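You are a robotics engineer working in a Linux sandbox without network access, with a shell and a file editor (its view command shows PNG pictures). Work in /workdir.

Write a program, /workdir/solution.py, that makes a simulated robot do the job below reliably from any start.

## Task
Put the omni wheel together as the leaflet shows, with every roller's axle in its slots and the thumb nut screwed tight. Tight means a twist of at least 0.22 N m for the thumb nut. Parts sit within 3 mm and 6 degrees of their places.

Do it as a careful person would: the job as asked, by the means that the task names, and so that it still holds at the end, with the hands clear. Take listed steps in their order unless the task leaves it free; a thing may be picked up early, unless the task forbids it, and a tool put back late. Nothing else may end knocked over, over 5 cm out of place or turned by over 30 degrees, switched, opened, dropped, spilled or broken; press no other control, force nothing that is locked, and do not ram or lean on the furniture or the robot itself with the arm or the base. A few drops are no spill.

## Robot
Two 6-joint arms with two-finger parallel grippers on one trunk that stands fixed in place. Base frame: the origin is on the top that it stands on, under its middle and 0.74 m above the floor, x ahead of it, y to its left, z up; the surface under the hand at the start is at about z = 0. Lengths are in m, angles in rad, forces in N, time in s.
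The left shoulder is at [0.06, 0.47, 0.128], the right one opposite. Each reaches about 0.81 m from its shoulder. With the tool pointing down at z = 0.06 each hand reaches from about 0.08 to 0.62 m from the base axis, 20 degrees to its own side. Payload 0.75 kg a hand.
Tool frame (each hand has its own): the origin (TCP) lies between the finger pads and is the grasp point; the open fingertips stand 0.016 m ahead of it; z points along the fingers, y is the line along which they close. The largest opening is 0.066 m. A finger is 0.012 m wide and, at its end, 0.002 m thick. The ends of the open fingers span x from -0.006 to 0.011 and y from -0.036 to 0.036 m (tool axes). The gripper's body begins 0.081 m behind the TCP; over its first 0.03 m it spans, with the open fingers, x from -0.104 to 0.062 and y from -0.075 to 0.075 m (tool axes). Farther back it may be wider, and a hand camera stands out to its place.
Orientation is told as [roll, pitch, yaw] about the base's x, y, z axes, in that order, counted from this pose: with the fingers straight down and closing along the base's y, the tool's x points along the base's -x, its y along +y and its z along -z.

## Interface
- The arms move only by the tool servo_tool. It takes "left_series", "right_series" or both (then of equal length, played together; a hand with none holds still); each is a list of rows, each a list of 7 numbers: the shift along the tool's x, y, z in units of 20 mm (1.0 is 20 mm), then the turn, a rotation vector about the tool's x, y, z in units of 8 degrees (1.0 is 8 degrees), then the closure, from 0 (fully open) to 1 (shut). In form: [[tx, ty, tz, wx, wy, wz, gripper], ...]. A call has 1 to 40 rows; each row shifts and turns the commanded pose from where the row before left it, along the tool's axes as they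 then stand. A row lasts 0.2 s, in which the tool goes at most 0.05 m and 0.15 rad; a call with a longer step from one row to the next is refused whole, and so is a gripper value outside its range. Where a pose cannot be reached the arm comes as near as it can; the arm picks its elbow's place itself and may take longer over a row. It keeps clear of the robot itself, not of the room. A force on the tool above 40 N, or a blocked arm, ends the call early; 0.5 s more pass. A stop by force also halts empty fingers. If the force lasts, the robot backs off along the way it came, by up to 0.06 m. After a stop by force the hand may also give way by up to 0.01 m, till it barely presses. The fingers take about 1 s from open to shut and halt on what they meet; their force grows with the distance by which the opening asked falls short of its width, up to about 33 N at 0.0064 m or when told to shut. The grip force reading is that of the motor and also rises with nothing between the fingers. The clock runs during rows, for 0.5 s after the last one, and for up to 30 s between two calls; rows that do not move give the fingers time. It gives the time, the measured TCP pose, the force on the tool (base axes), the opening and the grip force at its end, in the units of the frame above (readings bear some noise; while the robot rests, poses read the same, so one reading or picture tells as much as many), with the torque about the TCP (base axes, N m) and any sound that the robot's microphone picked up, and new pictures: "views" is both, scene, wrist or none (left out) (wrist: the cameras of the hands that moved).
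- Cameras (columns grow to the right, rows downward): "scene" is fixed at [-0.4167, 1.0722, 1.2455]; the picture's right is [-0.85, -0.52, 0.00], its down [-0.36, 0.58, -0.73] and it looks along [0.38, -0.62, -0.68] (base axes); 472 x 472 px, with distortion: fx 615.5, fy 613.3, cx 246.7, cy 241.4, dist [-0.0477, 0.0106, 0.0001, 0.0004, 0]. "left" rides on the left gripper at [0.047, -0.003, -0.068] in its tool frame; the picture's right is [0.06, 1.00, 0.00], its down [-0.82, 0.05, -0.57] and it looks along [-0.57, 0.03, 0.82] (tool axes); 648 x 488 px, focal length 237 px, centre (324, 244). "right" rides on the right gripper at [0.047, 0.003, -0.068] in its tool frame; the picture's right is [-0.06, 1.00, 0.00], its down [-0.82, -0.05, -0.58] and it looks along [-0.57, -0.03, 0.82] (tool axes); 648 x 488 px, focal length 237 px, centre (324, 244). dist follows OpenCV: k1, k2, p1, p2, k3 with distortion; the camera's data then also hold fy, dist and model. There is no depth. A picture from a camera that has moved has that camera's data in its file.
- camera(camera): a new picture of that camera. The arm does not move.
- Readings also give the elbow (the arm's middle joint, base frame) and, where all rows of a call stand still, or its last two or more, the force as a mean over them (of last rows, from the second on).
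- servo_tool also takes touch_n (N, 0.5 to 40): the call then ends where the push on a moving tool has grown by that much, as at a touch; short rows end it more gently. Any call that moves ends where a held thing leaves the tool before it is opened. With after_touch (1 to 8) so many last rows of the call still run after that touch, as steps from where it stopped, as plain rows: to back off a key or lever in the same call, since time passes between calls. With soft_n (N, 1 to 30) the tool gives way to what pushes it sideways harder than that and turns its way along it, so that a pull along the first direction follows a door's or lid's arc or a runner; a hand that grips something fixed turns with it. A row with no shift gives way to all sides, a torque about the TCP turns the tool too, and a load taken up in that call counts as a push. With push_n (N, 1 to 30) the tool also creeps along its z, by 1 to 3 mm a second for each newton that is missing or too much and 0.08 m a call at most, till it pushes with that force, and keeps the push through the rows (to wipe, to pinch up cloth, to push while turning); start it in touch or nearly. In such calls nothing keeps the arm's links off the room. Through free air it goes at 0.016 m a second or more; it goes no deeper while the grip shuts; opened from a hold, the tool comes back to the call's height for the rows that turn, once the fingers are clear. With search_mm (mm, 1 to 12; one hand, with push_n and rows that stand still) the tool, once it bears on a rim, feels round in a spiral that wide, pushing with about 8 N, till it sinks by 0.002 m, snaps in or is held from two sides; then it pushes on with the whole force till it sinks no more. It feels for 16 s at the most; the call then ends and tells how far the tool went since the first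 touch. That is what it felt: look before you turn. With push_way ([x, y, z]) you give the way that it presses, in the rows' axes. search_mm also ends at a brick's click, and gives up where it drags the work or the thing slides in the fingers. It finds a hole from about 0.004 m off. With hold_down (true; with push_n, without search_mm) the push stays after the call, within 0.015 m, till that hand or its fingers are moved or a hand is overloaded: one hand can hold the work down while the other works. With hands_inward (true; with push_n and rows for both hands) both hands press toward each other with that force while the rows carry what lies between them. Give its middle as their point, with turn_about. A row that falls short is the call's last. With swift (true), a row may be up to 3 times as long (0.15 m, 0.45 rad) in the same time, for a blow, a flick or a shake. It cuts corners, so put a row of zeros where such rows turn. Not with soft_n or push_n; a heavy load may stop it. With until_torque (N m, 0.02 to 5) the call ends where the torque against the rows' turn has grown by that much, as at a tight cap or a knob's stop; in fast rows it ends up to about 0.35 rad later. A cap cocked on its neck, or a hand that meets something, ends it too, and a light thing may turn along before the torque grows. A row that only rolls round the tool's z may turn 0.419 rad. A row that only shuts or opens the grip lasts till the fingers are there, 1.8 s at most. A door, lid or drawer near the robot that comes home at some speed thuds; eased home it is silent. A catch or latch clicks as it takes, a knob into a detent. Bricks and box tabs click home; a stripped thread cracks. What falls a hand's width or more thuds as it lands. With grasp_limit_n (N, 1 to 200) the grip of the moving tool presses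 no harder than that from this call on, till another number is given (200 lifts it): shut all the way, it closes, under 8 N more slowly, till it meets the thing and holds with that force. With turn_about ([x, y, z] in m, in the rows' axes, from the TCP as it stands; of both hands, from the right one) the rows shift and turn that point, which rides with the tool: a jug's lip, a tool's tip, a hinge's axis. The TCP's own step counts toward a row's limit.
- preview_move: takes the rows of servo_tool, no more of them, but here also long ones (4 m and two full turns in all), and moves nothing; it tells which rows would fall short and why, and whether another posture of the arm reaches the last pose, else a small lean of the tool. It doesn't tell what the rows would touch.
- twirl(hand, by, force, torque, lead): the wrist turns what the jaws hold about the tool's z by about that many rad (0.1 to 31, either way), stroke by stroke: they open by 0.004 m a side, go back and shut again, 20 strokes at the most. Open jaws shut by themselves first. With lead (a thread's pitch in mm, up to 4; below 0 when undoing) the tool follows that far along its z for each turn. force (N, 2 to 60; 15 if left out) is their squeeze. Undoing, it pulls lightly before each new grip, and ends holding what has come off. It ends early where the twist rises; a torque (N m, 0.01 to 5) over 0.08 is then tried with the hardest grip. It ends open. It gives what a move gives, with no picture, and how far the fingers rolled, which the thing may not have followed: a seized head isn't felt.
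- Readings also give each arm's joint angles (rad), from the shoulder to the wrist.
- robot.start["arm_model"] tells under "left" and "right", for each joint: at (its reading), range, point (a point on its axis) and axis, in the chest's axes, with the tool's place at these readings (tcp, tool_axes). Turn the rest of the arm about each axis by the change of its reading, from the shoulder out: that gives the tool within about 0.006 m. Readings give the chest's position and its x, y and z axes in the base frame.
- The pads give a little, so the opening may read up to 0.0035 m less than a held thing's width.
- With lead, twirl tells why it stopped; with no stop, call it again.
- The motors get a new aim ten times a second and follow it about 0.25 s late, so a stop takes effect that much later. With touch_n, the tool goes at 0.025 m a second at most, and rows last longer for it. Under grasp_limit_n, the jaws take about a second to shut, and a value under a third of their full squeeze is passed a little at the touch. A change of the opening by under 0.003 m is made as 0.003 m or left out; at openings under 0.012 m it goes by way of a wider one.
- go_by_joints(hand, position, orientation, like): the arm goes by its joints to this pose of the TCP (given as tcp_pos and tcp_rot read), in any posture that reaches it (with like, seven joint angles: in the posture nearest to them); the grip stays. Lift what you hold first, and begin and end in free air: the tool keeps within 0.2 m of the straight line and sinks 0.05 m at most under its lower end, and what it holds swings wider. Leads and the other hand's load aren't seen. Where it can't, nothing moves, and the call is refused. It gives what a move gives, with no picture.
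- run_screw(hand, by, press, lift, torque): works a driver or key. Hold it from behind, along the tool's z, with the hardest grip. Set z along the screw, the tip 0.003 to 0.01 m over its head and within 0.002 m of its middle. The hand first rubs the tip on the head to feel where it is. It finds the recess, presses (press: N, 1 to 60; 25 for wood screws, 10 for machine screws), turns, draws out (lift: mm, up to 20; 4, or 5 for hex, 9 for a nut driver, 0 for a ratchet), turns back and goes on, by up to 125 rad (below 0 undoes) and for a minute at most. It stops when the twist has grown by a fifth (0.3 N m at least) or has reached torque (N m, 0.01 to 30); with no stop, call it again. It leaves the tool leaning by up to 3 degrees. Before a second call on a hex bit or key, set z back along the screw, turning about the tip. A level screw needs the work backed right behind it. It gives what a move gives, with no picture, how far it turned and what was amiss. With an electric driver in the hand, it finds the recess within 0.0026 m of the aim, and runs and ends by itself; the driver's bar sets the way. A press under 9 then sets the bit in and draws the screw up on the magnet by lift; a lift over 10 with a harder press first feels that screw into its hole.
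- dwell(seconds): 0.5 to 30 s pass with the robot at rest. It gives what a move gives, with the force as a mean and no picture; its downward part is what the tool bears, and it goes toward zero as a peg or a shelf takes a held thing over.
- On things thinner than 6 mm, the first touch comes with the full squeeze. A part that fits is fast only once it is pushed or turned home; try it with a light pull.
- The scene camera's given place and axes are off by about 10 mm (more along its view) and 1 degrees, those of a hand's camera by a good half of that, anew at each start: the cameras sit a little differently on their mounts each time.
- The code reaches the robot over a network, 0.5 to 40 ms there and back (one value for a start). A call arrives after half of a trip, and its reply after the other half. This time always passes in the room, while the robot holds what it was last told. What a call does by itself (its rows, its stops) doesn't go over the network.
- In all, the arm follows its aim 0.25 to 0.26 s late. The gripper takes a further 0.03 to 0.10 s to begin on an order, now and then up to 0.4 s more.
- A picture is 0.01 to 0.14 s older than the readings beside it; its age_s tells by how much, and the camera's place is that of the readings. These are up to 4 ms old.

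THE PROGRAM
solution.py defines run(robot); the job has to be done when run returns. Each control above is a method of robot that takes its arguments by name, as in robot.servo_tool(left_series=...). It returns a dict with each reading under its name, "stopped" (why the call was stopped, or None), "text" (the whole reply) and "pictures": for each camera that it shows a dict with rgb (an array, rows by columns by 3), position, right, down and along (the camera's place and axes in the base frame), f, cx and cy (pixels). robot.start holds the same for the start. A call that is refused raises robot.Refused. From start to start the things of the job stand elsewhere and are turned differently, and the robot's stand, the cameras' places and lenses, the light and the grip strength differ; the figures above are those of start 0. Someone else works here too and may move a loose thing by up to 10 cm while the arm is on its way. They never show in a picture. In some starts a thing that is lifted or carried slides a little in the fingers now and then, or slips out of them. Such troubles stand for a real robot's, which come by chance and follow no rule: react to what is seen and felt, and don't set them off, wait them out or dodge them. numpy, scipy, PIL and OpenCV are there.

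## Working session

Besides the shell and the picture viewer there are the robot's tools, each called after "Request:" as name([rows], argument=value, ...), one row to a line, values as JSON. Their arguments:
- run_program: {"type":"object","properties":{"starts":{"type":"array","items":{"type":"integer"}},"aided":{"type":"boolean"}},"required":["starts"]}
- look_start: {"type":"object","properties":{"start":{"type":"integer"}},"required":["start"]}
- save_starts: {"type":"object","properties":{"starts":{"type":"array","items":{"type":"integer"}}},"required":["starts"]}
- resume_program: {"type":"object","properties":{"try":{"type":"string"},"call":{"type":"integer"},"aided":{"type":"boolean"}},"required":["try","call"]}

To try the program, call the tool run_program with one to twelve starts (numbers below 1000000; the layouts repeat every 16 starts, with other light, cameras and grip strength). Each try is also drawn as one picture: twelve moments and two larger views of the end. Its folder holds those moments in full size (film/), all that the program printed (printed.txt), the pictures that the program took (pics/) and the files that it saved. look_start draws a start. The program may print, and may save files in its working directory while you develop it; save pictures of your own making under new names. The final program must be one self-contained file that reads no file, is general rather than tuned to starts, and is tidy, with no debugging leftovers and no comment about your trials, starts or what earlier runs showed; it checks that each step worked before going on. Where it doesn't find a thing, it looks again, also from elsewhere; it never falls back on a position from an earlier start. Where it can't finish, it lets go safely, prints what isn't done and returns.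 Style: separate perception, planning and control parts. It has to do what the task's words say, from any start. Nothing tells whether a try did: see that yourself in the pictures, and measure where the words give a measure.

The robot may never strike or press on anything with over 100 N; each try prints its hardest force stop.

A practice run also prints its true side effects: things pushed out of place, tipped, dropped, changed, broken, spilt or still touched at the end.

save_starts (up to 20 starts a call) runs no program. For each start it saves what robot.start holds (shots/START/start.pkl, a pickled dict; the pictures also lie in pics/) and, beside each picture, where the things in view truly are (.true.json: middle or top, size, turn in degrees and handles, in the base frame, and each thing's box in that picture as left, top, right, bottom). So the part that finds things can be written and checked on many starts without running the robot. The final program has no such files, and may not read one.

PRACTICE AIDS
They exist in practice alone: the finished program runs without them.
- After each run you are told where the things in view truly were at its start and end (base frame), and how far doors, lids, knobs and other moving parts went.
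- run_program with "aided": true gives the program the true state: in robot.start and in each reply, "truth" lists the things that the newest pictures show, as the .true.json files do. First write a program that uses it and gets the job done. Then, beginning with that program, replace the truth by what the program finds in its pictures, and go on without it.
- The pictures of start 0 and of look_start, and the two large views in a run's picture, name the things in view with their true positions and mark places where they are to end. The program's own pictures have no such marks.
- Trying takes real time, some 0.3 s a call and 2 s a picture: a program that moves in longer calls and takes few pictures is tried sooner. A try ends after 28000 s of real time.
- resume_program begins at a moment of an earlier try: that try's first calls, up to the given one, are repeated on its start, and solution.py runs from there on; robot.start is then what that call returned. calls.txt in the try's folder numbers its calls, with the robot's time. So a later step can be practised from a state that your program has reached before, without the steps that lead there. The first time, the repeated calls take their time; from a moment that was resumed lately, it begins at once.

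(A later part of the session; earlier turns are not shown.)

```bash
cd /workdir; cat src/e_planning.py src/f_control.py
```

```text
# ======================================================================================
# Planning
# ======================================================================================

PAD_MIDDLE = 2.0                   # where the finger pads lie along the tool's x
HOPELESS = 20.0                    # stands for the cost of what no arm can do
RELAY = 1.2                        # the cost of handing a part over by way of the table
STRETCHED = 0.72                   # with its elbow straighter than this an arm is clumsy
MIDDLE = shift(265.0, 0.0)         # both arms work well around here
TABLE_TOP = (0, 0, 5000, 0)        # as a pillar
OPENINGS = {"roller": 40.0, "hub": 40.0, "blue": 52.0, "black": 64.0, "nut": 56.0}
HEADROOM = {"roller": 40.0, "hub": 45.0, "blue": 80.0, "black": 55.0, "nut": 32.0}
STROKE, SHORT_STROKE = 270 * DEG, 90 * DEG      # of the wrist on the nut: alone, and beside the other hand
BODY_BOXES = np.array([[(-25, -75, -106), (25, 75, -79)],            # opposite corners of: the rail
                       [(20, -12, -96), (62, 12, -72)],              # the camera
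                       [(-106, -26, -145), (-24, 26, -94)],          # the box across from it
                       [(-42, -42, -235), (42, 42, -106)]], float)   # the wrist
BODY = np.array([point for box in BODY_BOXES
                 for point in product(*(np.linspace(low, high, 2 + int((high - low) / 45)) for low, high in box.T))])
FINGER = np.array([(x, y, z) for z, y, span in (
    (16, 1.4, (-2.5, 7.6)), (2, 7.7, (-7.5, 10.4)), (-12, 14, (-12.5, 13)),
    (-25, 19.8, (-17.2, 15.7)), (-40, 29, (-23, 24)), (-58, 36, (-32, 26))) for x in np.linspace(*span, 3)])
OUTLINES = {"roller": prism(polygon(BARREL, 6), -AXLE_HALF, AXLE_HALF), "nut": prism(polygon(NUT_RADIUS, 6), 0, 14),
            **{name: np.vstack([prism(polygon(radius, 12), 0, 20) for radius in (RIM, 44, 22)]) for name in STARS}}


def grips(name):
    """Tool poses, in a part's own axes, in which it can be held, and how much each is disliked."""
    if name == "roller":
        tilts = np.array([0, -14, 14, -28, 28]) * DEG
        return inverse(LYING) @ turn(1, tilts) @ TOOL_DOWN @ shift(-PAD_MIDDLE, 0, -8), 1.2 * tilts ** 2
    if name == "nut":       # by two flats, from any side; the first grip has the nut on the wrist's axis
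        tilts = wrap(np.arange(36) * 10 * DEG)
        tips, margin = turn(2, 15 * DEG) @ turn(1, tilts) @ TOOL_DOWN @ shift(z=4.5), 2 + 5 * np.abs(np.sin(tilts))
        tips[:, 2, 3] = np.clip(NUT_MIDDLE + tips[:, 2, 3], margin, NUT_TOP - margin)
        tips[1:] = tips[1:] @ shift(-PAD_MIDDLE)
        return tips @ shift(z=-FINGER_TIP), 6 * np.minimum(np.abs(tilts), 40 * DEG) ** 2
    spins, tilts = np.array(list(product(np.arange(4) * STEP / 4, np.array([0, -10, 10, -20, 20]) * DEG))).T
    grasp = turn(2, spins) @ turn(1, tilts) @ TOOL_DOWN @ shift(-PAD_MIDDLE, 0, -FINGER_TIP)
    grasp[:, 2, 3] += {"hub": 44.0, "blue": BLUE_TOP, "black": BLACK_TOP}[name] + 2 + 5 * np.abs(tilts)
    return grasp, 6 * tilts ** 2


def like_poses(name, pose, fitted):
    """Poses of a part that look the same as this one (a site, for a roller), and how much each is disliked."""
    if name != "roller":
        count = 12 if name == "nut" else 5
        return pose @ turn(2, np.arange(count) * 2 * np.pi / count), np.zeros(count)
    leans = np.array([12, 20, 28] if fitted else [0, -9, 9, -18, 18]) * DEG
    leaning = pose @ turn(0, leans)
    return np.concatenate([leaning, leaning @ turn(2, np.pi)]) @ LYING, np.tile(0.8 * leans ** 2, 2)


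def rests(name, spot):
    """Poses in which a part stays put on a spot; the first is the right way up."""
    if name != "nut":
        return spot[None]
    return spot @ np.array([np.eye(4), *turn(2, np.arange(12) * 30 * DEG) @ NUT_ON_EDGE, NUT_UPSIDE_DOWN])


def brace_approach(tools):
    return shift(z=8) @ tools @ shift(z=-35)


def gap_to(points, pillars):
    """Least distance of each set of points (... x n x 3) from the pillars."""
    level = np.hypot(points[..., :1] - pillars[:, 0], points[..., 1:2] - pillars[:, 1]) - pillars[:, 2]
    return np.maximum(level, points[..., 2:] - pillars[:, 3]).min((-1, -2), initial=500.0)


def gap_between(tools, others):
    """Least distance between the bodies of hands in these poses."""
    def one_way(pose):
        points = carry(pose, BODY)[..., None, :]
        outside = np.maximum(np.maximum(BODY_BOXES[:, 0] - points, points - BODY_BOXES[:, 1]), 0)
        return np.linalg.norm(outside, axis=-1).min((-1, -2))

    return np.minimum(one_way(inverse(others) @ tools), one_way(inverse(tools) @ others))


@dataclass
class Transfer:
    """One arm's way to carry a part: its pose where it lies, where it goes, and the tool's pose on it."""
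    name: str
    side: str
    source: np.ndarray
    target: np.ndarray
    grip: np.ndarray
    cost: float


class Planner:
    """Plans in the world as it is now, or as it would be with the wheel elsewhere."""

    def __init__(self, world, eyes, wheel=None):
        self.world, self.eyes = world, eyes
        self.wheel = world.wheel if wheel is None else wheel
        self.pillars = world.pillars(self.wheel)

    # ---- room

    def gap_to_leaflet(self, points):
        faces = SHAPES["leaflet"].faces
        return (carry(inverse(self.world.leaflet), points) @ faces[:, :3].T + faces[:, 3]).max(-1).min(-1)

    def body_room(self, tools):
        points = carry(tools, BODY)
        return np.minimum.reduce([gap_to(points, self.pillars + [0, 0, 8, 0]),
                                  self.gap_to_leaflet(points), points[..., 2].min(-1)])

    def finger_room(self, tools, opening, pillars, load=None):
        held = [carry(load.pose, OUTLINES[load.name])] if load else []
        points = carry(tools, np.vstack([*on_both_fingers(FINGER, opening), *held]))
        return np.minimum(gap_to(points, pillars), self.gap_to_leaflet(points))

    def free_spots(self, name, ample=25.0, spacing=28.0):
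        """Places on the table where a part has room; first those near the middle that have ample room."""
        pillars = self.world.pillars(None) if name == "hub" else self.pillars
        spots = np.array(list(product(np.arange(110, 420, 10.0), np.arange(-300, 301, 10.0), [0.0])))
        room = np.minimum(gap_to(spots[:, None], pillars), self.gap_to_leaflet(spots[:, None]) - 50)
        room -= RIM if name in STARS else 25
        chosen = []
        for k in np.argsort(np.linalg.norm(spots - MIDDLE[:3, 3], axis=1) - 3 * np.minimum(room, ample)):
            alone = all(np.linalg.norm(spots[k] - other) > spacing for other in chosen)
            if room[k] > 10 and len(chosen) < 30 and alone:
                chosen.append(spots[k])
        return [shift(*spot[:2], BARREL * (name == "roller")) for spot in chosen]

    # ---- grasps

    def posture_cost(self, side, joints):
        """How awkward an arm is at these joint angles: near a limit, stretched out, or grazing the mast."""
        slack, joints = joint_slack(joints), np.nan_to_num(joints)
        elbow, wrist, _ = (pose[..., :3, 3] for pose in link_poses(self.eyes[side].shoulder, joints))
        room = gap_to(np.linspace(elbow, wrist, 6, axis=-2), np.array(MAST)) - 35
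        return 1.5 * np.exp(-slack / 0.25) + 3 * np.exp((STRETCHED - joints[..., 2]) / 0.13) + 3 * np.exp(-room / 12)

    def distrust(self, side, tools, place):
        """A cost for tool poses like those with which something went wrong at this place."""
        cost = np.zeros(tools.shape[:-2])
        for other, tool in self.world.shunned:
            if other == side and apart(tool, place) < 25:
                cost += 0.4 + 1.5 * ((tools[..., :3, :3] * tool[:3, :3]).sum((-1, -2)) > 1 + 2 * np.cos(10 * DEG))
        return cost

    def strain(self, side, tools, name, place):
        """How awkward these tool poses are for working on a part at a place; infinite if they won't do."""
        pillars = self.world.pillars(self.wheel, holders=name != "roller")
        pillars = pillars[np.hypot(*(pillars[:, :2] - place[:2, 3]).T) > pillars[:, 2] - 2]
        joints = self.eyes[side].joints(np.array([tools, shift(z=HEADROOM[name]) @ tools]))
        able = ((joint_slack(joints) > 0.03) & (joints[..., 2] > STRETCHED)).all(0) & (tools[..., 2, 2] < -0.52)
        cost = np.full(able.shape, np.inf)
        floor = HOLDER_BOARD * (name == "roller" and place[2, 3] > HOLDER_SEAT - 3)
        if able.any():
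            body = self.body_room(np.array([tools[able], tools[able] @ shift(z=-40)])).min(0)
            fingers = self.finger_room(tools[able], OPENINGS[name], pillars)
            tips = carry(tools[able], np.vstack(on_both_fingers(FINGER[:3], OPENINGS[name])))[..., 2].min(-1) - floor
            awkward = self.posture_cost(side, joints[:, able]).max(0) + 3 * np.exp(-body / 12)
            awkward += np.exp(-fingers / 3) / 2 + np.exp(-tips / 1.5) / 2
            leeway = 10.0 * (name in self.world.fallen)     # the pillars are wider than the things in them
            cost[able] = np.where((body > 5) & (fingers > -leeway) & (tips > 0.5), awkward, np.inf)
        return cost + self.distrust(side, tools, place)

    def awkwardness(self, side, tools, load=None):
        """The cost of holding the hand in these poses; with a load, that has to keep off everything too."""
        room = self.body_room(tools)
        if load:
            room = np.minimum(room, self.finger_room(tools, OPENINGS[load.name], self.pillars, load))
        return self.posture_cost(side, self.eyes[side].joints(tools)) + 3 * np.exp(-room / 12)

    def beside(self, side, tool, load):
        """A pose near the given one above the wheel from which the camera sees the wheel past a plate in the hand."""
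        swing, aside = np.array(list(product(np.arange(-90, 91, 15) * DEG, (-160, 160)))).T
        tools = self.wheel @ turn(2, swing) @ inverse(self.wheel) @ tool @ np.array([shift(y=y) for y in aside])
        return tools[(self.awkwardness(side, tools, load) + swing ** 2).argmin()]

    def options(self, side, name, pose, fitted=False, grip=None):
        """Like poses of a part, and for each grip (rows) and pose: the cost of working there, the wrist's roll."""
        poses, dislike = like_poses(name, pose, fitted)
        tools = poses[None] @ (GRIPS[name][0] if grip is None else grip[None])[:, None]
        cost = self.strain(side, tools, name, pose) + dislike
        if fitted and name == "nut":
            cost[1:] = np.inf
        return poses, cost, np.nan_to_num(self.eyes[side].joints(tools)[..., 5])

    def ends(self, name, pose, fitted=False):
        return {side: self.options(side, name, pose, fitted) for side in SIDES}

    @staticmethod
    def join(name, source, target):
        """The least awkward transfer between two ends."""
        ways, (choices, dislike) = [], GRIPS[name]
        for side in SIDES:
            (sources, picking, roll_from), (targets, placing, roll_to) = source[side], target[side]
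            cost = (picking[:, :, None] + placing[:, None] + dislike[:, None, None]
                    + 0.03 * np.abs(roll_from[:, :, None] - roll_to[:, None]))
            grip, first, second = np.unravel_index(cost.argmin(), cost.shape)
            ways.append(Transfer(name, side, sources[first], targets[second], choices[grip], min(cost.min(), HOPELESS)))
        return min(ways, key=lambda way: way.cost)

    def fitting(self, name):
        """The transfer of a plate or the nut onto the wheel."""
        return self.join(name, self.ends(name, self.world.pose(name)), self.ends(name, self.wheel @ ON_HUB[name], True))

    def roller_shares(self):
        """Shares out the loose rollers among the empty pockets: (star, pocket, transfer) for each."""
        pockets = [(name, k) for name, filled in self.world.filled.items() for k in range(5) if k not in filled]
        if not pockets or not self.world.rollers:
            return []
        sources = [self.ends("roller", site) for site in self.world.rollers]
        targets = [self.ends("roller", self.wheel @ ON_HUB[name] @ seat(name, k), True) for name, k in pockets]
        ways = [[self.join("roller", source, target) for target in targets] for source in sources]
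        costs = np.array([[way.cost for way in row] for row in ways])
        costs = np.where([name == self.world.top for name, _ in pockets], 1.2 * costs, costs + 2 * HOPELESS)
        return [(*pockets[p], ways[r][p]) for r, p in zip(*linear_sum_assignment(costs))]

    def relay(self, name, source, target, most):
        """The transfer to a free spot from which a part can go on to its target, if both cost less than the most."""
        first, last, best = self.ends(name, source), self.ends(name, target, True), None
        for spot in (self.ends(name, pose) for pose in self.free_spots(name)):
            way = self.join(name, first, spot)
            if (cost := way.cost + self.join(name, spot, last).cost) < most:
                best, most = way, cost
        return best

    def rescue(self, name):
        """The next transfer on a fallen part's way to stand upright on a free spot.

        No arm can turn the nut right over at once, so it may first be stood on its edge."""
        source, choices = self.ends(name, self.world.pose(name)), []
        for spot in self.free_spots(name, ample=70.0, spacing=50.0) if name == "nut" else self.free_spots(name):
            upright, *others = (self.ends(name, pose) for pose in rests(name, spot))
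            for rest in (upright, *others):
                way = self.join(name, source, rest)
                choices.append((way.cost + (rest is not upright) * (4 + self.join(name, rest, upright).cost / 2), way))
        return min(choices, key=lambda choice: choice[0])[1]

    def outlook(self):
        """How awkward the rest of the job is."""
        total = sum(way.cost * (1 + 0.5 * (name == self.world.top)) for name, _, way in self.roller_shares())
        for name in ("blue", "black", "nut"):
            if name not in self.world.stack:
                placing = min(cost.min() for _, cost, _ in self.ends(name, self.wheel @ ON_HUB[name], True).values())
                direct = self.fitting(name).cost if self.world.knows(name) else HOPELESS
                total += min(direct, RELAY + 0.6 + placing) * (3 if name == "nut" else 1)
        return total

    def better_stand(self, gain):
        """The transfer of the wheel to where the rest of the job is easier by the given gain, or None."""
        if self.world.top != "hub":
            return None
        stands = [shift(*spot[:2, 3]) @ turn(2, heading(self.wheel[:, 0]) + k * STEP / 4)
                  for spot in self.free_spots("hub")[:8] + [self.wheel] for k in range(4)]
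        here, least, best = self.ends("hub", self.wheel), self.outlook() - gain, None
        for stand in stands:
            there = Planner(self.world, self.eyes, stand)
            way = self.join("hub", here, there.ends("hub", stand))
            turned = way.target @ inverse(way.source) @ self.wheel
            if way.cost < HOPELESS and (cost := Planner(self.world, self.eyes, turned).outlook()) < least:
                least, best = cost, way
        return best

    def destination(self, side, joints, load, pose, fitted=False):
        """Of the poses like the given one, that to which this arm best takes what it holds, and its cost."""
        poses, cost, roll = self.options(side, load.name, pose, fitted, inverse(load.pose))
        cost = cost[0] + 0.03 * np.abs(roll[0] - joints[5])
        return poses[cost.argmin()], min(cost.min(), HOPELESS)

    def turner(self):
        """The side that best turns the nut on the stud."""
        ends = self.ends("nut", self.wheel @ ON_HUB["nut"], True)
        return min(SIDES, key=lambda side: ends[side][1].min())

    def brace(self, side, turner):
        """A pose in which one hand presses on the black plate, and the wrist roll at which the other,
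        the turner, can start short strokes on the nut beside it; None if there is none."""
        heads = self.wheel @ ON_HUB["black"] @ turn(2, (np.arange(5) + 0.5) * STEP) @ shift(54, 0, BLACK_TOP)
        swing, lean, roll = np.array(list(product(range(-45, 46, 15), (50, 55, 60), (-90, -30, 0, 30, 90)))).T * DEG
        manners = turn(2, swing) @ turn(1, lean) @ TOOL_DOWN @ shift(2, 0, -FINGER_TIP) @ turn(2, roll)
        tools = (heads[:, None] @ manners).reshape(-1, 4, 4)
        both = np.array([tools, brace_approach(tools)])
        slack, room = joint_slack(self.eyes[side].joints(both)).min(0), self.body_room(both).min(0)
        cost = self.awkwardness(side, both).max(0) + np.tile(0.3 * swing ** 2 + 4 * (lean - lean.min()), 5)
        able = [k for k in np.argsort(cost)[:80] if slack[k] > 0.03 and room[k] > 5]
        joints = np.tile(self.eyes[turner].joints(self.wheel @ ON_HUB["nut"] @ GRIPS["nut"][0][0]), (21, 1))
        joints[:, 5] = np.arange(-150, 151, 15) * DEG
        turners, width = self.eyes[turner].tool(joints), int(round(SHORT_STROKE / (15 * DEG))) + 3
        choices = []
        for k in able:
            gaps = np.minimum(gap_between(tools[k], turners), self.body_room(turners))
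            for first in range(len(joints) - width + 1):
                if (gap := gaps[first:first + width].min()) > 8:
                    choices.append((cost[k] + 4 * np.exp(-gap / 15), k, joints[first + 1, 5]))
        if not choices:
            return None
        note("brace", np.round(min(choices), 2))
        _, k, start = min(choices)
        return tools[k], start

    # ---- ways

    def line(self, side, tools):
        """Joint angles along straight lines through these tool poses, or None if they leave the arm's reach."""
        way = [tools[0]]
        for start, end in zip(tools, tools[1:]):
            swing = Rotation.from_matrix(start[:3, :3].T @ end[:3, :3]).as_rotvec()
            step = end[:3, 3] - start[:3, 3]
            for share in np.linspace(0, 1, 2 + int(np.linalg.norm(step) / 15 + np.linalg.norm(swing) / 0.15))[1:]:
                way.append(shift(*share * step) @ start @ twisted(np.r_[share * swing, 0, 0, 0]))
        joints = self.eyes[side].joints(np.array(way))
        return joints if joint_slack(joints).min() > -0.06 else None

    def rise(self, side, joints, level):
        """Joint angles up to a level, straight up or, near the end of the reach, drawing back."""
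        tool = self.eyes[side].tool(joints)
        height = max(level - tool[2, 3], 0)
        back = unit(self.eyes[side].shoulder - tool[:3, 3]) * [1, 1, 0]
        ways = (self.line(side, [tool, shift(*height * (UP + share * back)) @ tool]) for share in (0, 0.5, 1))
        return min((way for way in ways if way is not None), key=lambda way: max(STRETCHED + 0.15 - way[-1, 2], 0),
                   default=None)

    def crossings(self, side, first, last):
        """Ways between two postures up in the air: direct, bent along x, and pushed away from the mast."""
        eye = self.eyes[side]
        for bend, radius in product((0, -70, 70, -150), (0, 190)):
            tools = eye.tool(np.array([first, (first + last) / 2, last]))
            tools[1, :3, 3] += bend, 0, 0.2 * abs(bend)
            outward = tools[:, :2, 3]
            push = np.maximum(radius - np.linalg.norm(outward, axis=1, keepdims=True), 0)
            tools[:, :2, 3] += unit(outward) * push
            stops = np.vstack([first, eye.joints(tools), last])
            if joint_slack(stops).min() > -0.06 and (push.any() or not radius):
                yield np.vstack([np.linspace(start, end, 1 + int(np.abs(end - start).max() / 0.04), endpoint=False)
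                                 for start, end in zip(stops, stops[1:])])

    def route(self, side, joints, goal, opening, load=None):
        """Joint angles along a way to a tool pose that keeps off everything, or None."""
        eye, obstacles, best, least = self.eyes[side], np.vstack([self.pillars, TABLE_TOP]), None, np.inf
        if joint_slack(eye.joints(goal)) < -0.03:
            return None
        for level in (0, 100, 120, 140, 165, 190, 250):
            up, down = self.rise(side, joints, level), self.rise(side, eye.joints(goal), level)
            if up is None or down is None:
                continue
            for crossing in self.crossings(side, up[-1], down[-1]):
                path = np.vstack([up[:-1], crossing, down[::-1]])
                tools = eye.tool(path)
                room = np.minimum(self.body_room(tools), self.finger_room(tools, opening, obstacles, load))
                gone = np.r_[0, np.cumsum(np.linalg.norm(np.diff(tools[:, :2, 3], axis=0), axis=1))]
                wanted = np.minimum(25, np.minimum(room[0] + gone / 2, room[-1] + (gone[-1] - gone) / 2))
                cost = np.linalg.norm(np.diff(tools[:, :3, 3], axis=0), axis=1).sum() + 60 * np.max(wanted - room)
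                cost += 500 * max(STRETCHED + 0.1 - path[:, 2].min(), 0)
                if cost < least and np.all(room > np.minimum(wanted - 6, 6)):
                    best, least = path, cost
        return best


GRIPS = {name: grips(name) for name in OPENINGS}
# ======================================================================================
# Control
# ======================================================================================

FULL_OPENING = 66.0
MIRROR = {"left": np.array([-1, 1, 1, -1, 1, -1]), "right": np.ones(6)}


def tool_jacobian(shoulder, joints):
    """Twist of the tool for each joint's turn (6 x 6)."""
    nudged = tool_pose(shoulder, joints + 1e-5 * np.eye(6))
    return twist_between(tool_pose(shoulder, joints), nudged).T / 1e-5


def joint_sag(joints):
    """How far the command must lie from a joint to bear its load."""
    return (gravity_load(joints) * [0, -2.7, -3.3, -10, -3, 0] + [0, 0, 7.1, 0, 0, 0]) / 1000


def joint_drag(joints):
    """How far the command must lead a moving joint to overcome its friction."""
    return (np.abs(gravity_load(joints)) * [0, 1.8, 1.3, 3, 0, 0] + [2.0, 6.0, 1.3, 1.9, 3.0, 3.0]) / 1000


class Arm:
    """One arm with its gripper, driven in terms of the joint angles that it reads."""

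    def __init__(self, robot, side):
        self.robot, self.side = robot, side
        start = robot.start
        self.shoulder = 1000 * (np.array(start["arm_model"][side]["point"][1]) + start["chest position"])
        self.closure = 0.0
        self.read(start)
        self.aim = self.joints

    def read(self, reply):
        """Takes the joint angles that agree best with both the joint and the tool readings."""
        side = self.side
        joints = np.delete(reply[side + "_joint angles"], 2) * MIRROR[side]
        axes = Rotation.from_euler("xyz", reply[side + "_tcp_rot"]).as_matrix()
        told = pose_of(axes, 1000 * np.array(reply[side + "_tcp_pos"])) @ TOOL_DOWN
        weight = 1 / np.array([8e-4] * 3 + [0.13] * 3)
        rows = tool_jacobian(self.shoulder, joints) * weight[:, None]
        miss = twist_between(tool_pose(self.shoulder, joints), told) * weight
        self.joints = joints + np.linalg.solve(rows.T @ rows + np.eye(6) / 5e-4 ** 2, rows.T @ miss)
        self.opening = 1000 * reply[side + "_gripper_width"]
        self.reply = reply

    def anchor(self):
        """Gives the servo an absolute command for where the arm stands, so that its aim is known."""
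        self.aim = self.joints + joint_sag(self.joints)
        tool = tool_pose(self.shoulder, self.aim)
        angles = Rotation.from_matrix((tool @ TOOL_DOWN)[:3, :3]).as_euler("xyz")
        try:
            self.read(self.robot.go_by_joints(hand=self.side, position=(tool[:3, 3] / 1000).tolist(),
                                              orientation=angles.tolist()))
        except self.robot.Refused:
            self.aim = self.joints

    def send(self, rows, **options):
        try:
            self.read(self.robot.servo_tool(**{self.side + "_series": rows}, **options))
        except self.robot.Refused as refusal:
            raise Setback(f"the {self.side} arm refused: {refusal}") from None

    def rows(self, aims):
        tools = tool_pose(self.shoulder, np.vstack([self.aim, aims]))
        steps = twist_between(tools[:-1], tools[1:])
        return np.c_[steps[:, 3:] / 20, steps[:, :3] / (8 * DEG), np.full(len(steps), self.closure)].tolist()

    def play(self, aims, **options):
        """Commands these joint angles, one a row. Returns why the robot stopped, or None."""
        for first in range(0, len(aims), 40):
            part = aims[first:first + 40]
            self.send(self.rows(part), **options)
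            self.aim = part[-1]
            complaints = (line for line in self.reply["text"].splitlines() if "out of reach" in line or "short" in line)
            stop = self.reply["stopped"] or next(complaints, None)
            if stop:
                self.anchor()
                return stop
        return None

    def follow(self, path, speed=150.0, **options):
        """Eases along a path of joint angles that starts at the present ones, leading the friction."""
        tools = tool_pose(self.shoulder, path)
        steps = twist_between(tools[:-1], tools[1:])
        rows = np.maximum(np.linalg.norm(steps[:, 3:], axis=1) / (0.2 * speed),
                          np.linalg.norm(steps[:, :3], axis=1) / 0.11) + 1e-9
        clock = np.r_[0, np.cumsum(rows)]
        count = int(np.ceil(clock[-1] * 1.15)) + 4
        pace = np.minimum(np.minimum(np.arange(count), np.arange(count)[::-1]) + 1, max(4, count // 8))
        times = np.r_[0, np.cumsum(pace) / pace.sum()] * clock[-1]
        way = np.stack([np.interp(times, clock, joint) for joint in path.T], 1)
        lead = np.clip(np.diff(way, axis=0) / (np.diff(times) / clock[-1])[:, None] / 0.003, -1, 1)
        aims = way[1:] + joint_sag(way[1:]) + joint_drag(way[1:]) * lead
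        rest = aims[-1] - 0.6 * joint_drag(path[-1]) * lead[-1]
        return self.play(np.vstack([aims, aims[-1], aims[-1], rest]), **options)

    def settle(self, goal, gauge, tries=8):
        """Nudges waist, shoulder and elbow until each row of the gauge, applied to the tool's miss, is within 1."""
        rows = gauge @ tool_jacobian(self.shoulder, goal)[3:]
        big, drag, sag, stuck = rows[:, :3], joint_drag(goal), joint_sag(goal), np.zeros(6)
        for _ in range(tries):
            miss = rows @ (goal - self.joints)
            if np.abs(miss).max() < 1:
                break
            step = np.r_[np.linalg.solve(big.T @ big + np.eye(3) / 0.004 ** 2, big.T @ miss), 0, 0, 0]
            way = np.sign(step) * (np.abs(rows * step).max(0) > 0.35)
            lead, before = self.aim - self.joints - sag, self.joints
            pushing = np.maximum(way * lead, 0.7 * drag) + np.maximum(np.abs(step), 0.0006) * (0.9 + 0.5 * stuck)
            lead = np.where(way != 0, way * np.minimum(pushing, 2 * drag + 0.004 + np.abs(step)),
                            np.clip(lead, -0.4 * drag, 0.4 * drag))
            if self.play(np.tile(self.joints + sag + lead, (2, 1))):
                return False
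            stuck = (stuck + 1) * (way != 0) * (way * (self.joints - before) < 0.2 * np.abs(step))
        return bool(np.abs(rows @ (goal - self.joints)).max() < 1)

    def roll(self, angle, pace=0.3, **options):
        """Rolls the wrist alone, by at most the pace in each row. Returns the torque that then opposes it."""
        count = int(np.ceil(abs(angle) / pace)) or 1
        still = [0] * 6 + [self.closure]
        self.send([[0] * 5 + [angle / count / (8 * DEG), self.closure]] * count + [still] * 2, **options)
        self.aim = self.aim + [0, 0, 0, 0, 0, angle]
        if stop := self.reply["stopped"]:
            note("roll stop", stop)
            self.anchor()
            if "until_torque" not in options:
                raise Setback(f"the {self.side} wrist was stopped: {stop}")
        return -np.sign(angle) * tool_pose(self.shoulder, self.joints)[:3, 2] @ self.reply[self.side + "_ft_torque"]

    def press(self, force, way):
        """Presses along a direction of the tool's axes, and keeps pressing until the arm is next moved."""
        self.send([[0] * 6 + [self.closure]] * 15, push_n=force, push_way=way.tolist(), hold_down=True)

    def ease(self, **options):
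        """Brings the command so close to where the arm stands that it urges no joint on."""
        rest, drag = self.joints + joint_sag(self.joints), 0.3 * joint_drag(self.joints)
        self.play((rest + np.clip(self.aim - rest, -drag, drag))[None], **options)

    def grip(self, opening):
        self.closure = float(np.clip(1 - opening / FULL_OPENING, 0, 1))
        self.play(np.tile(self.aim, (2, 1)))

    def picture(self):
        self.ease(views="wrist")
        return self.reply["pictures"][self.side]
```

```bash
cd /workdir; head -330 src/g_task.py
```

```text
class Hand:
    """An arm with its camera and what it holds, driven in terms of the fingers' true pose."""

    def __init__(self, robot, side):
        self.side, self.arm = side, Arm(robot, side)
        self.eye = Eye(self.arm, robot.start["pictures"][side])
        self.load = None
        self.parked = False
        self.arm.anchor()

    @property
    def tool(self):
        return self.eye.tool(self.arm.joints)

    @property
    def held(self):
        return self.tool @ self.load.pose

    def look(self, past_load=False):
        picture = self.arm.picture()
        blocked = [carry(self.load.pose, OUTLINES[self.load.name])] if past_load and self.load else []
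        return View(picture, self.arm.joints, self.arm.opening, self.eye, blocked)

    def follow(self, path, speed):
        if path is None:
            raise Setback(f"the {self.side} arm has no way there")
        self.parked = False
        stop = self.arm.follow(path, speed)
        if stop:
            raise Setback(f"the {self.side} arm was stopped: {stop}")

    def settle(self, tool, axes, tolerances, tries=8):
        """Brings the fingers to a pose, within a tolerance along each of the given axes."""
        gauge = (axes[:3, :3].T @ tool[:3, :3]) / np.array(tolerances, float)[:, None]
        return self.arm.settle(self.eye.joints(tool), gauge, tries)

    def holds(self, name):
        return WIDTHS[name][0] - 5 < self.arm.opening < WIDTHS[name][1] + 1.5


# ======================================================================================
# The job
# ======================================================================================

WIDTHS = {"roller": (27, 28), "hub": (15.5, 16), "blue": (30, 30), "black": (42, 42), "nut": (32.8, 34)}
LAST_GAP = 1.0                     # this much of the nut's way is left for when the wheel is steadied
LIGHT_PUSH, STEADYING_FORCE = 3.0, 12.0      # N
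ENOUGH_TWIST, AIMED_TWIST = 0.26, 0.31       # N m; the task asks for 0.22
HOVER, ENTERED = 20.0, 9.5         # above its place, a plate is still clear of rollers and boss, or already on them
SAFE_LEVEL = 120.0                 # a hand up here, with a roller in it, clears all that stands on the table
MOST_STEPS, MOST_SETBACKS, MOST_PER_GRIP = 100, 16, 2
REST = (280, 440, 280, 6, 0)       # x, y, z, pitch and yaw (degrees) of the left hand; the right one mirrors it
LOOKOUTS = (((320, 150, 245, 30, 50), (260, 225, 245, 30, 15), (260, 235, 260, 20, -40), REST),
            ((380, 205, 255, -20, 0), (185, 335, 230, 30, 50), (345, 270, 230, 35, 95), REST))


def lookout(side, x, y, z, pitch, yaw):
    sign = 1 if side == "left" else -1
    return shift(x, sign * y, z) @ turn(2, sign * yaw * DEG) @ turn(1, pitch * DEG) @ TOOL_DOWN


class Assembly:
    def __init__(self, robot):
        self.robot = robot
        self.hands = {side: Hand(robot, side) for side in SIDES}
        self.eyes = {side: hand.eye for side, hand in self.hands.items()}
        self.world = World(list(self.eyes.values()))
        self.setbacks = 0
        self.surveyed = False
        self.attempt = None         # the side and tool pose of the step in progress

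    @property
    def planner(self):
        return Planner(self.world, self.eyes)

    # ---- moving

    def route_to(self, hand, tool):
        if self.world.leaflet is None:
            path = np.linspace(hand.arm.joints, hand.eye.joints(tool), 12)
        else:
            path = self.planner.route(hand.side, hand.arm.joints, tool, hand.arm.opening, hand.load)
        hand.follow(path, 160.0)

    def park(self, hand):
        if not hand.parked:
            self.route_to(hand, lookout(hand.side, *REST))
            hand.parked = True

    def other(self, hand):
        return next(other for other in self.hands.values() if other is not hand)

    def travel(self, hand, tool):
        self.park(self.other(hand))
        self.route_to(hand, tool)

    def slide(self, hand, *tools, speed=50.0):
        hand.follow(self.planner.line(hand.side, [hand.tool, *tools]), speed)

    # ---- looking

    def look_round(self, lookouts):
        views = []
        for hand in sorted(self.hands.values(), key=lambda hand: abs(hand.tool[1, 3])):
            if not hand.load:
                hand.arm.grip(FULL_OPENING)
            own = []
            for place in lookouts:
                self.route_to(hand, lookout(hand.side, *place))
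                own.append(hand.look(past_load=True))
            hand.parked = True
            if self.world.leaflet is None:
                hand.eye.mount = find_mount(own)
                hand.eye.table_tint = find_table_tint(own)
            views += own
        return views

    def survey(self):
        """Looks for everything, and again from elsewhere if something is missing."""
        world, views = self.world, []
        in_hand = [hand.load.name for hand in self.hands.values() if hand.load]
        for lookouts in LOOKOUTS:
            views += self.look_round(lookouts)
            missing = world.survey(views, in_hand)
            note("survey", missing, world.doubted)
            if not missing:
                break
        for name in ON_HUB:
            if name in missing and name not in world.stack[1:]:
                world.locate_fallen(views, name)
        note("fallen parts", world.fallen)
        self.surveyed = True

    def sight(self, hand, name, pose):
        """Where a picture shows a part that should have this pose on the table."""
        world, view = self.world, hand.look()
        if name in world.fallen:
            believed = world.pose(name)
            seen, _ = world.sight_fallen(view, name, tumbled(believed, 12, 6, (0, -6, 6)))
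        elif name == "roller":
            believed = site_of(pose)
            seen = world.sight_roller(view, believed, world.wheel_parts(world.wheel))
        elif name == "nut":
            believed = pose
            seen = world.sight_nut(view, pose, least=0.55)
        else:
            star = world.top if name == "hub" else name
            believed = world.pose(star)
            seen = world.sight_star(view, star, stray=12.0)
        if seen is None:
            raise Setback(f"the {name} is not where it was")
        if name == "nut" and slant(inverse(believed) @ seen) > 90 * DEG:
            world.take(name, believed)
            world.lay(name, seen)
            raise Correction("the nut lies the other way up")
        return seen @ inverse(believed) @ pose

    def check_load(self, hand, view):
        pose = self.world.sight_load(view, hand.load) if hand.holds(hand.load.name) else None
        if pose is None:
            raise Setback(f"the {hand.load.name} is not properly in the hand")
        note("slid", twist_between(inverse(hand.load.pose), inverse(pose)))
        hand.load.pose = pose

    def sight_wheel(self, hand, view, stray=8.0):
        pose = self.world.sight_star(view, self.world.top, hand.load, stray)
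        if pose is None:
            raise Setback("the wheel is not where it was")
        return pose

    # ---- taking and leaving

    def approach(self, way):
        """Brings the open fingers over a part. Returns the hand and the part's pose as seen from there."""
        hand, name = self.hands[way.side], way.name
        self.attempt = way.side, way.source @ way.grip
        in_pocket = name == "roller" and apart(way.source, self.world.wheel) < RIM
        hand.arm.closure = 1 - (WIDTHS[name][1] + 9 if in_pocket else OPENINGS[name]) / FULL_OPENING
        self.travel(hand, way.source @ way.grip @ shift(z=-32))
        return hand, self.sight(hand, name, way.source)

    def pick(self, way):
        (hand, source), name = self.approach(way), way.name
        goal = hand.eye.coaxial(source @ way.grip) if name == "nut" else source @ way.grip
        self.slide(hand, goal @ shift(z=-16), goal, speed=35.0)
        hand.settle(goal, goal, (1.0, 0.8, 1.0), tries=7)
        note("pick", name, twist_between(goal, hand.tool))
        if np.abs(twist_between(goal, hand.tool)[3:]).max() > 3:
            raise Setback(f"the fingers do not get down to the {name}")
        hand.arm.grip(0.0)
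        if not hand.holds(name):
            raise Setback(f"the fingers have missed the {name}")
        held = inverse(hand.tool) @ source
        hand.load = Load(name, shift(y=-held[1, 3]) @ held if name == "roller" else held)
        self.world.take(name, source)
        lift = STUD_TOP + 12 - source[2, 3] if name in self.world.fallen else min(HEADROOM[name], 40)
        self.slide(hand, shift(z=max(lift, 20)) @ hand.tool)
        return hand

    def release(self, hand, back=30.0):
        """Opens the fingers a little and draws them back."""
        name = hand.load.name
        hand.arm.ease()
        hand.arm.grip(WIDTHS[name][1] + 9)
        hand.load = None
        self.slide(hand, hand.tool @ shift(z=-back), speed=40.0)

    def put_down(self, hand, pose):
        name = hand.load.name
        self.attempt = hand.side, pose @ inverse(hand.load.pose)
        self.travel(hand, shift(z=25) @ pose @ inverse(hand.load.pose))
        if name != "hub" and (seen := self.world.sight_load(hand.look(), hand.load)) is not None:
            hand.load.pose = seen
        goal = pose @ inverse(hand.load.pose)
        self.slide(hand, shift(z=-1) @ goal, speed=30.0)
        hand.settle(shift(z=-1) @ goal, np.eye(4), (5, 5, 1.5), tries=3)
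        lying = shift(*(hand.held[:2, 3] - pose[:2, 3])) @ pose
        self.release(hand)
        self.world.lay(name, lying)
        self.sight(hand, name, lying)

    def rescue(self, name):
        """Moves a fallen part on its way to stand upright on the table, unless it has slid into its place."""
        way = self.planner.rescue(name)
        if way.cost >= HOPELESS:
            raise Setback(f"no arm can take up the fallen {name}")
        hand, pose = self.approach(way)
        note("rescue", name, way.side, way.cost, pose[:3, 3], slant(pose) / DEG)
        if self.world.is_in_place(name, pose):
            self.world.add(name, pose)
            self.sight_wheel(hand, hand.look())
        else:
            self.put_down(self.pick(way), way.target)
            self.surveyed = name in self.world.fallen

    # ---- rollers

    def check_pocket(self, hand, pocket):
        """Finds out from close by whether a pocket's roller is seated, lies loose on the wheel, or is not there."""
        world, top, view = self.world, self.world.top, hand.look()
        star = self.sight_wheel(hand, view)
        site, cover = star @ seat(top, pocket), world.wheel_parts(world.hub_under(star), but=(top, pocket))
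        seen = world.sight_roller(view, site, cover, stray=8.0, swings=(0, -6, 6, -15, 15))
        miss = None if seen is None else inverse(site) @ seen
        note("seated", None if seen is None else twist_between(site, seen))
        world.doubted.discard(pocket)
        if miss is None or miss[2, 3] > 1.2 or abs(miss[1, 3]) > 2.5 or np.abs(miss[1:3, 0]).max() > 5 * DEG:
            world.filled[top].discard(pocket)
            if seen is not None:
                world.rollers.append(seen)
            elif len(world.rollers) < world.empty_pockets():
                raise Setback("a roller is not in its pocket")

    def inspect(self, pocket):
        site = self.world.pose(self.world.top) @ seat(self.world.top, pocket)
        ends = self.planner.ends("roller", site, True)
        side = min(SIDES, key=lambda side: ends[side][1].min())
        poses, cost, _ = ends[side]
        grip, manner = np.unravel_index(cost.argmin(), cost.shape)
        self.attempt = side, poses[manner] @ GRIPS["roller"][0][grip]
        self.travel(self.hands[side], self.attempt[1] @ shift(z=-45))
        self.check_pocket(self.hands[side], pocket)

    def seat_roller(self, hand, pocket, target):
        """Dips the roller's one end into the pocket, moves that end up to the wall, then lowers the other."""
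        world, top = self.world, self.world.top
        site = world.pose(top) @ seat(top, pocket)
        manner = inverse(site) @ target

        def tool(along, up, dip):
            dipped = shift(sense * along, 0, up) @ turn(1, -sense * dip * DEG)
            return site @ dipped @ manner @ inverse(hand.load.pose)

        def offset():
            return (inverse(site) @ hand.held)[:3, 3]

        dips = site @ shift(z=27) @ turn(1, np.array([-8, 8]) * DEG) @ manner @ inverse(hand.load.pose)
        sense = (1, -1)[self.planner.awkwardness(hand.side, dips).argmin()]
        way_up = self.planner.rise(hand.side, hand.eye.joints(tool(0, 27, 8)), SAFE_LEVEL)
        if way_up is not None:
            self.travel(hand, hand.eye.tool(way_up[-1]))
            site = self.sight_wheel(hand, hand.look(), stray=12.0) @ seat(top, pocket)
        self.travel(hand, tool(0, 27, 8))
        for _ in range(4):
            view = hand.look()
            self.check_load(hand, view)
            site = self.sight_wheel(hand, view) @ seat(top, pocket)
            world.touched(top)
            self.slide(hand, tool(0, 21, 8), tool(0, 13, 8), speed=20.0)
            note("A0", offset())
            hand.settle(tool(0, 13, 8), site, (0.8, 0.6, 0.7))
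            watch(self, hand, "A", site, pocket)
            self.slide(hand, tool(-2.0, 13, 8), speed=10.0)
            note("B0", offset())
            hand.settle(tool(-2.0, 13, 8), site, (0.7, 0.7, 1.0), tries=4)
            watch(self, hand, "B", site, pocket)
            self.slide(hand, tool(-1.5, 9, 6.5), tool(-0.6, 5, 2), tool(-0.3, -0.5, 0), speed=12.0)
            note("D0", offset())
            hand.settle(tool(-0.3, -0.5, 0), site, (3, 3, 1.5), tries=3)
            watch(self, hand, "D", site, pocket)
            if offset()[2] < 2.5:
                break
            self.slide(hand, tool(0, 25, 8), speed=25.0)
        else:
            raise Setback("a roller does not go into its pocket")
        world.filled[top].add(pocket)
        world.doubted.add(pocket)
        self.release(hand, back=40.0)
        self.check_pocket(hand, pocket)

    # ---- plates

    def mount_plate(self, hand, target):
        """Threads a plate over the stud and the post, and lowers it over the rollers."""
        world, name = self.world, hand.load.name
        manner = inverse(world.wheel) @ target
        clear = STUD_TOP + 12 - target[2, 3]

        def tool(up, spin=0.0):
            return shift(z=up) @ world.wheel @ manner @ turn(2, spin * DEG) @ inverse(hand.load.pose)

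        def offset():
            return twist_between(world.wheel @ manner, hand.held)

        self.travel(hand, self.planner.beside(hand.side, tool(clear), hand.load))
        view = hand.look()
        self.check_load(hand, view)
        self.sight_wheel(hand, view)
```

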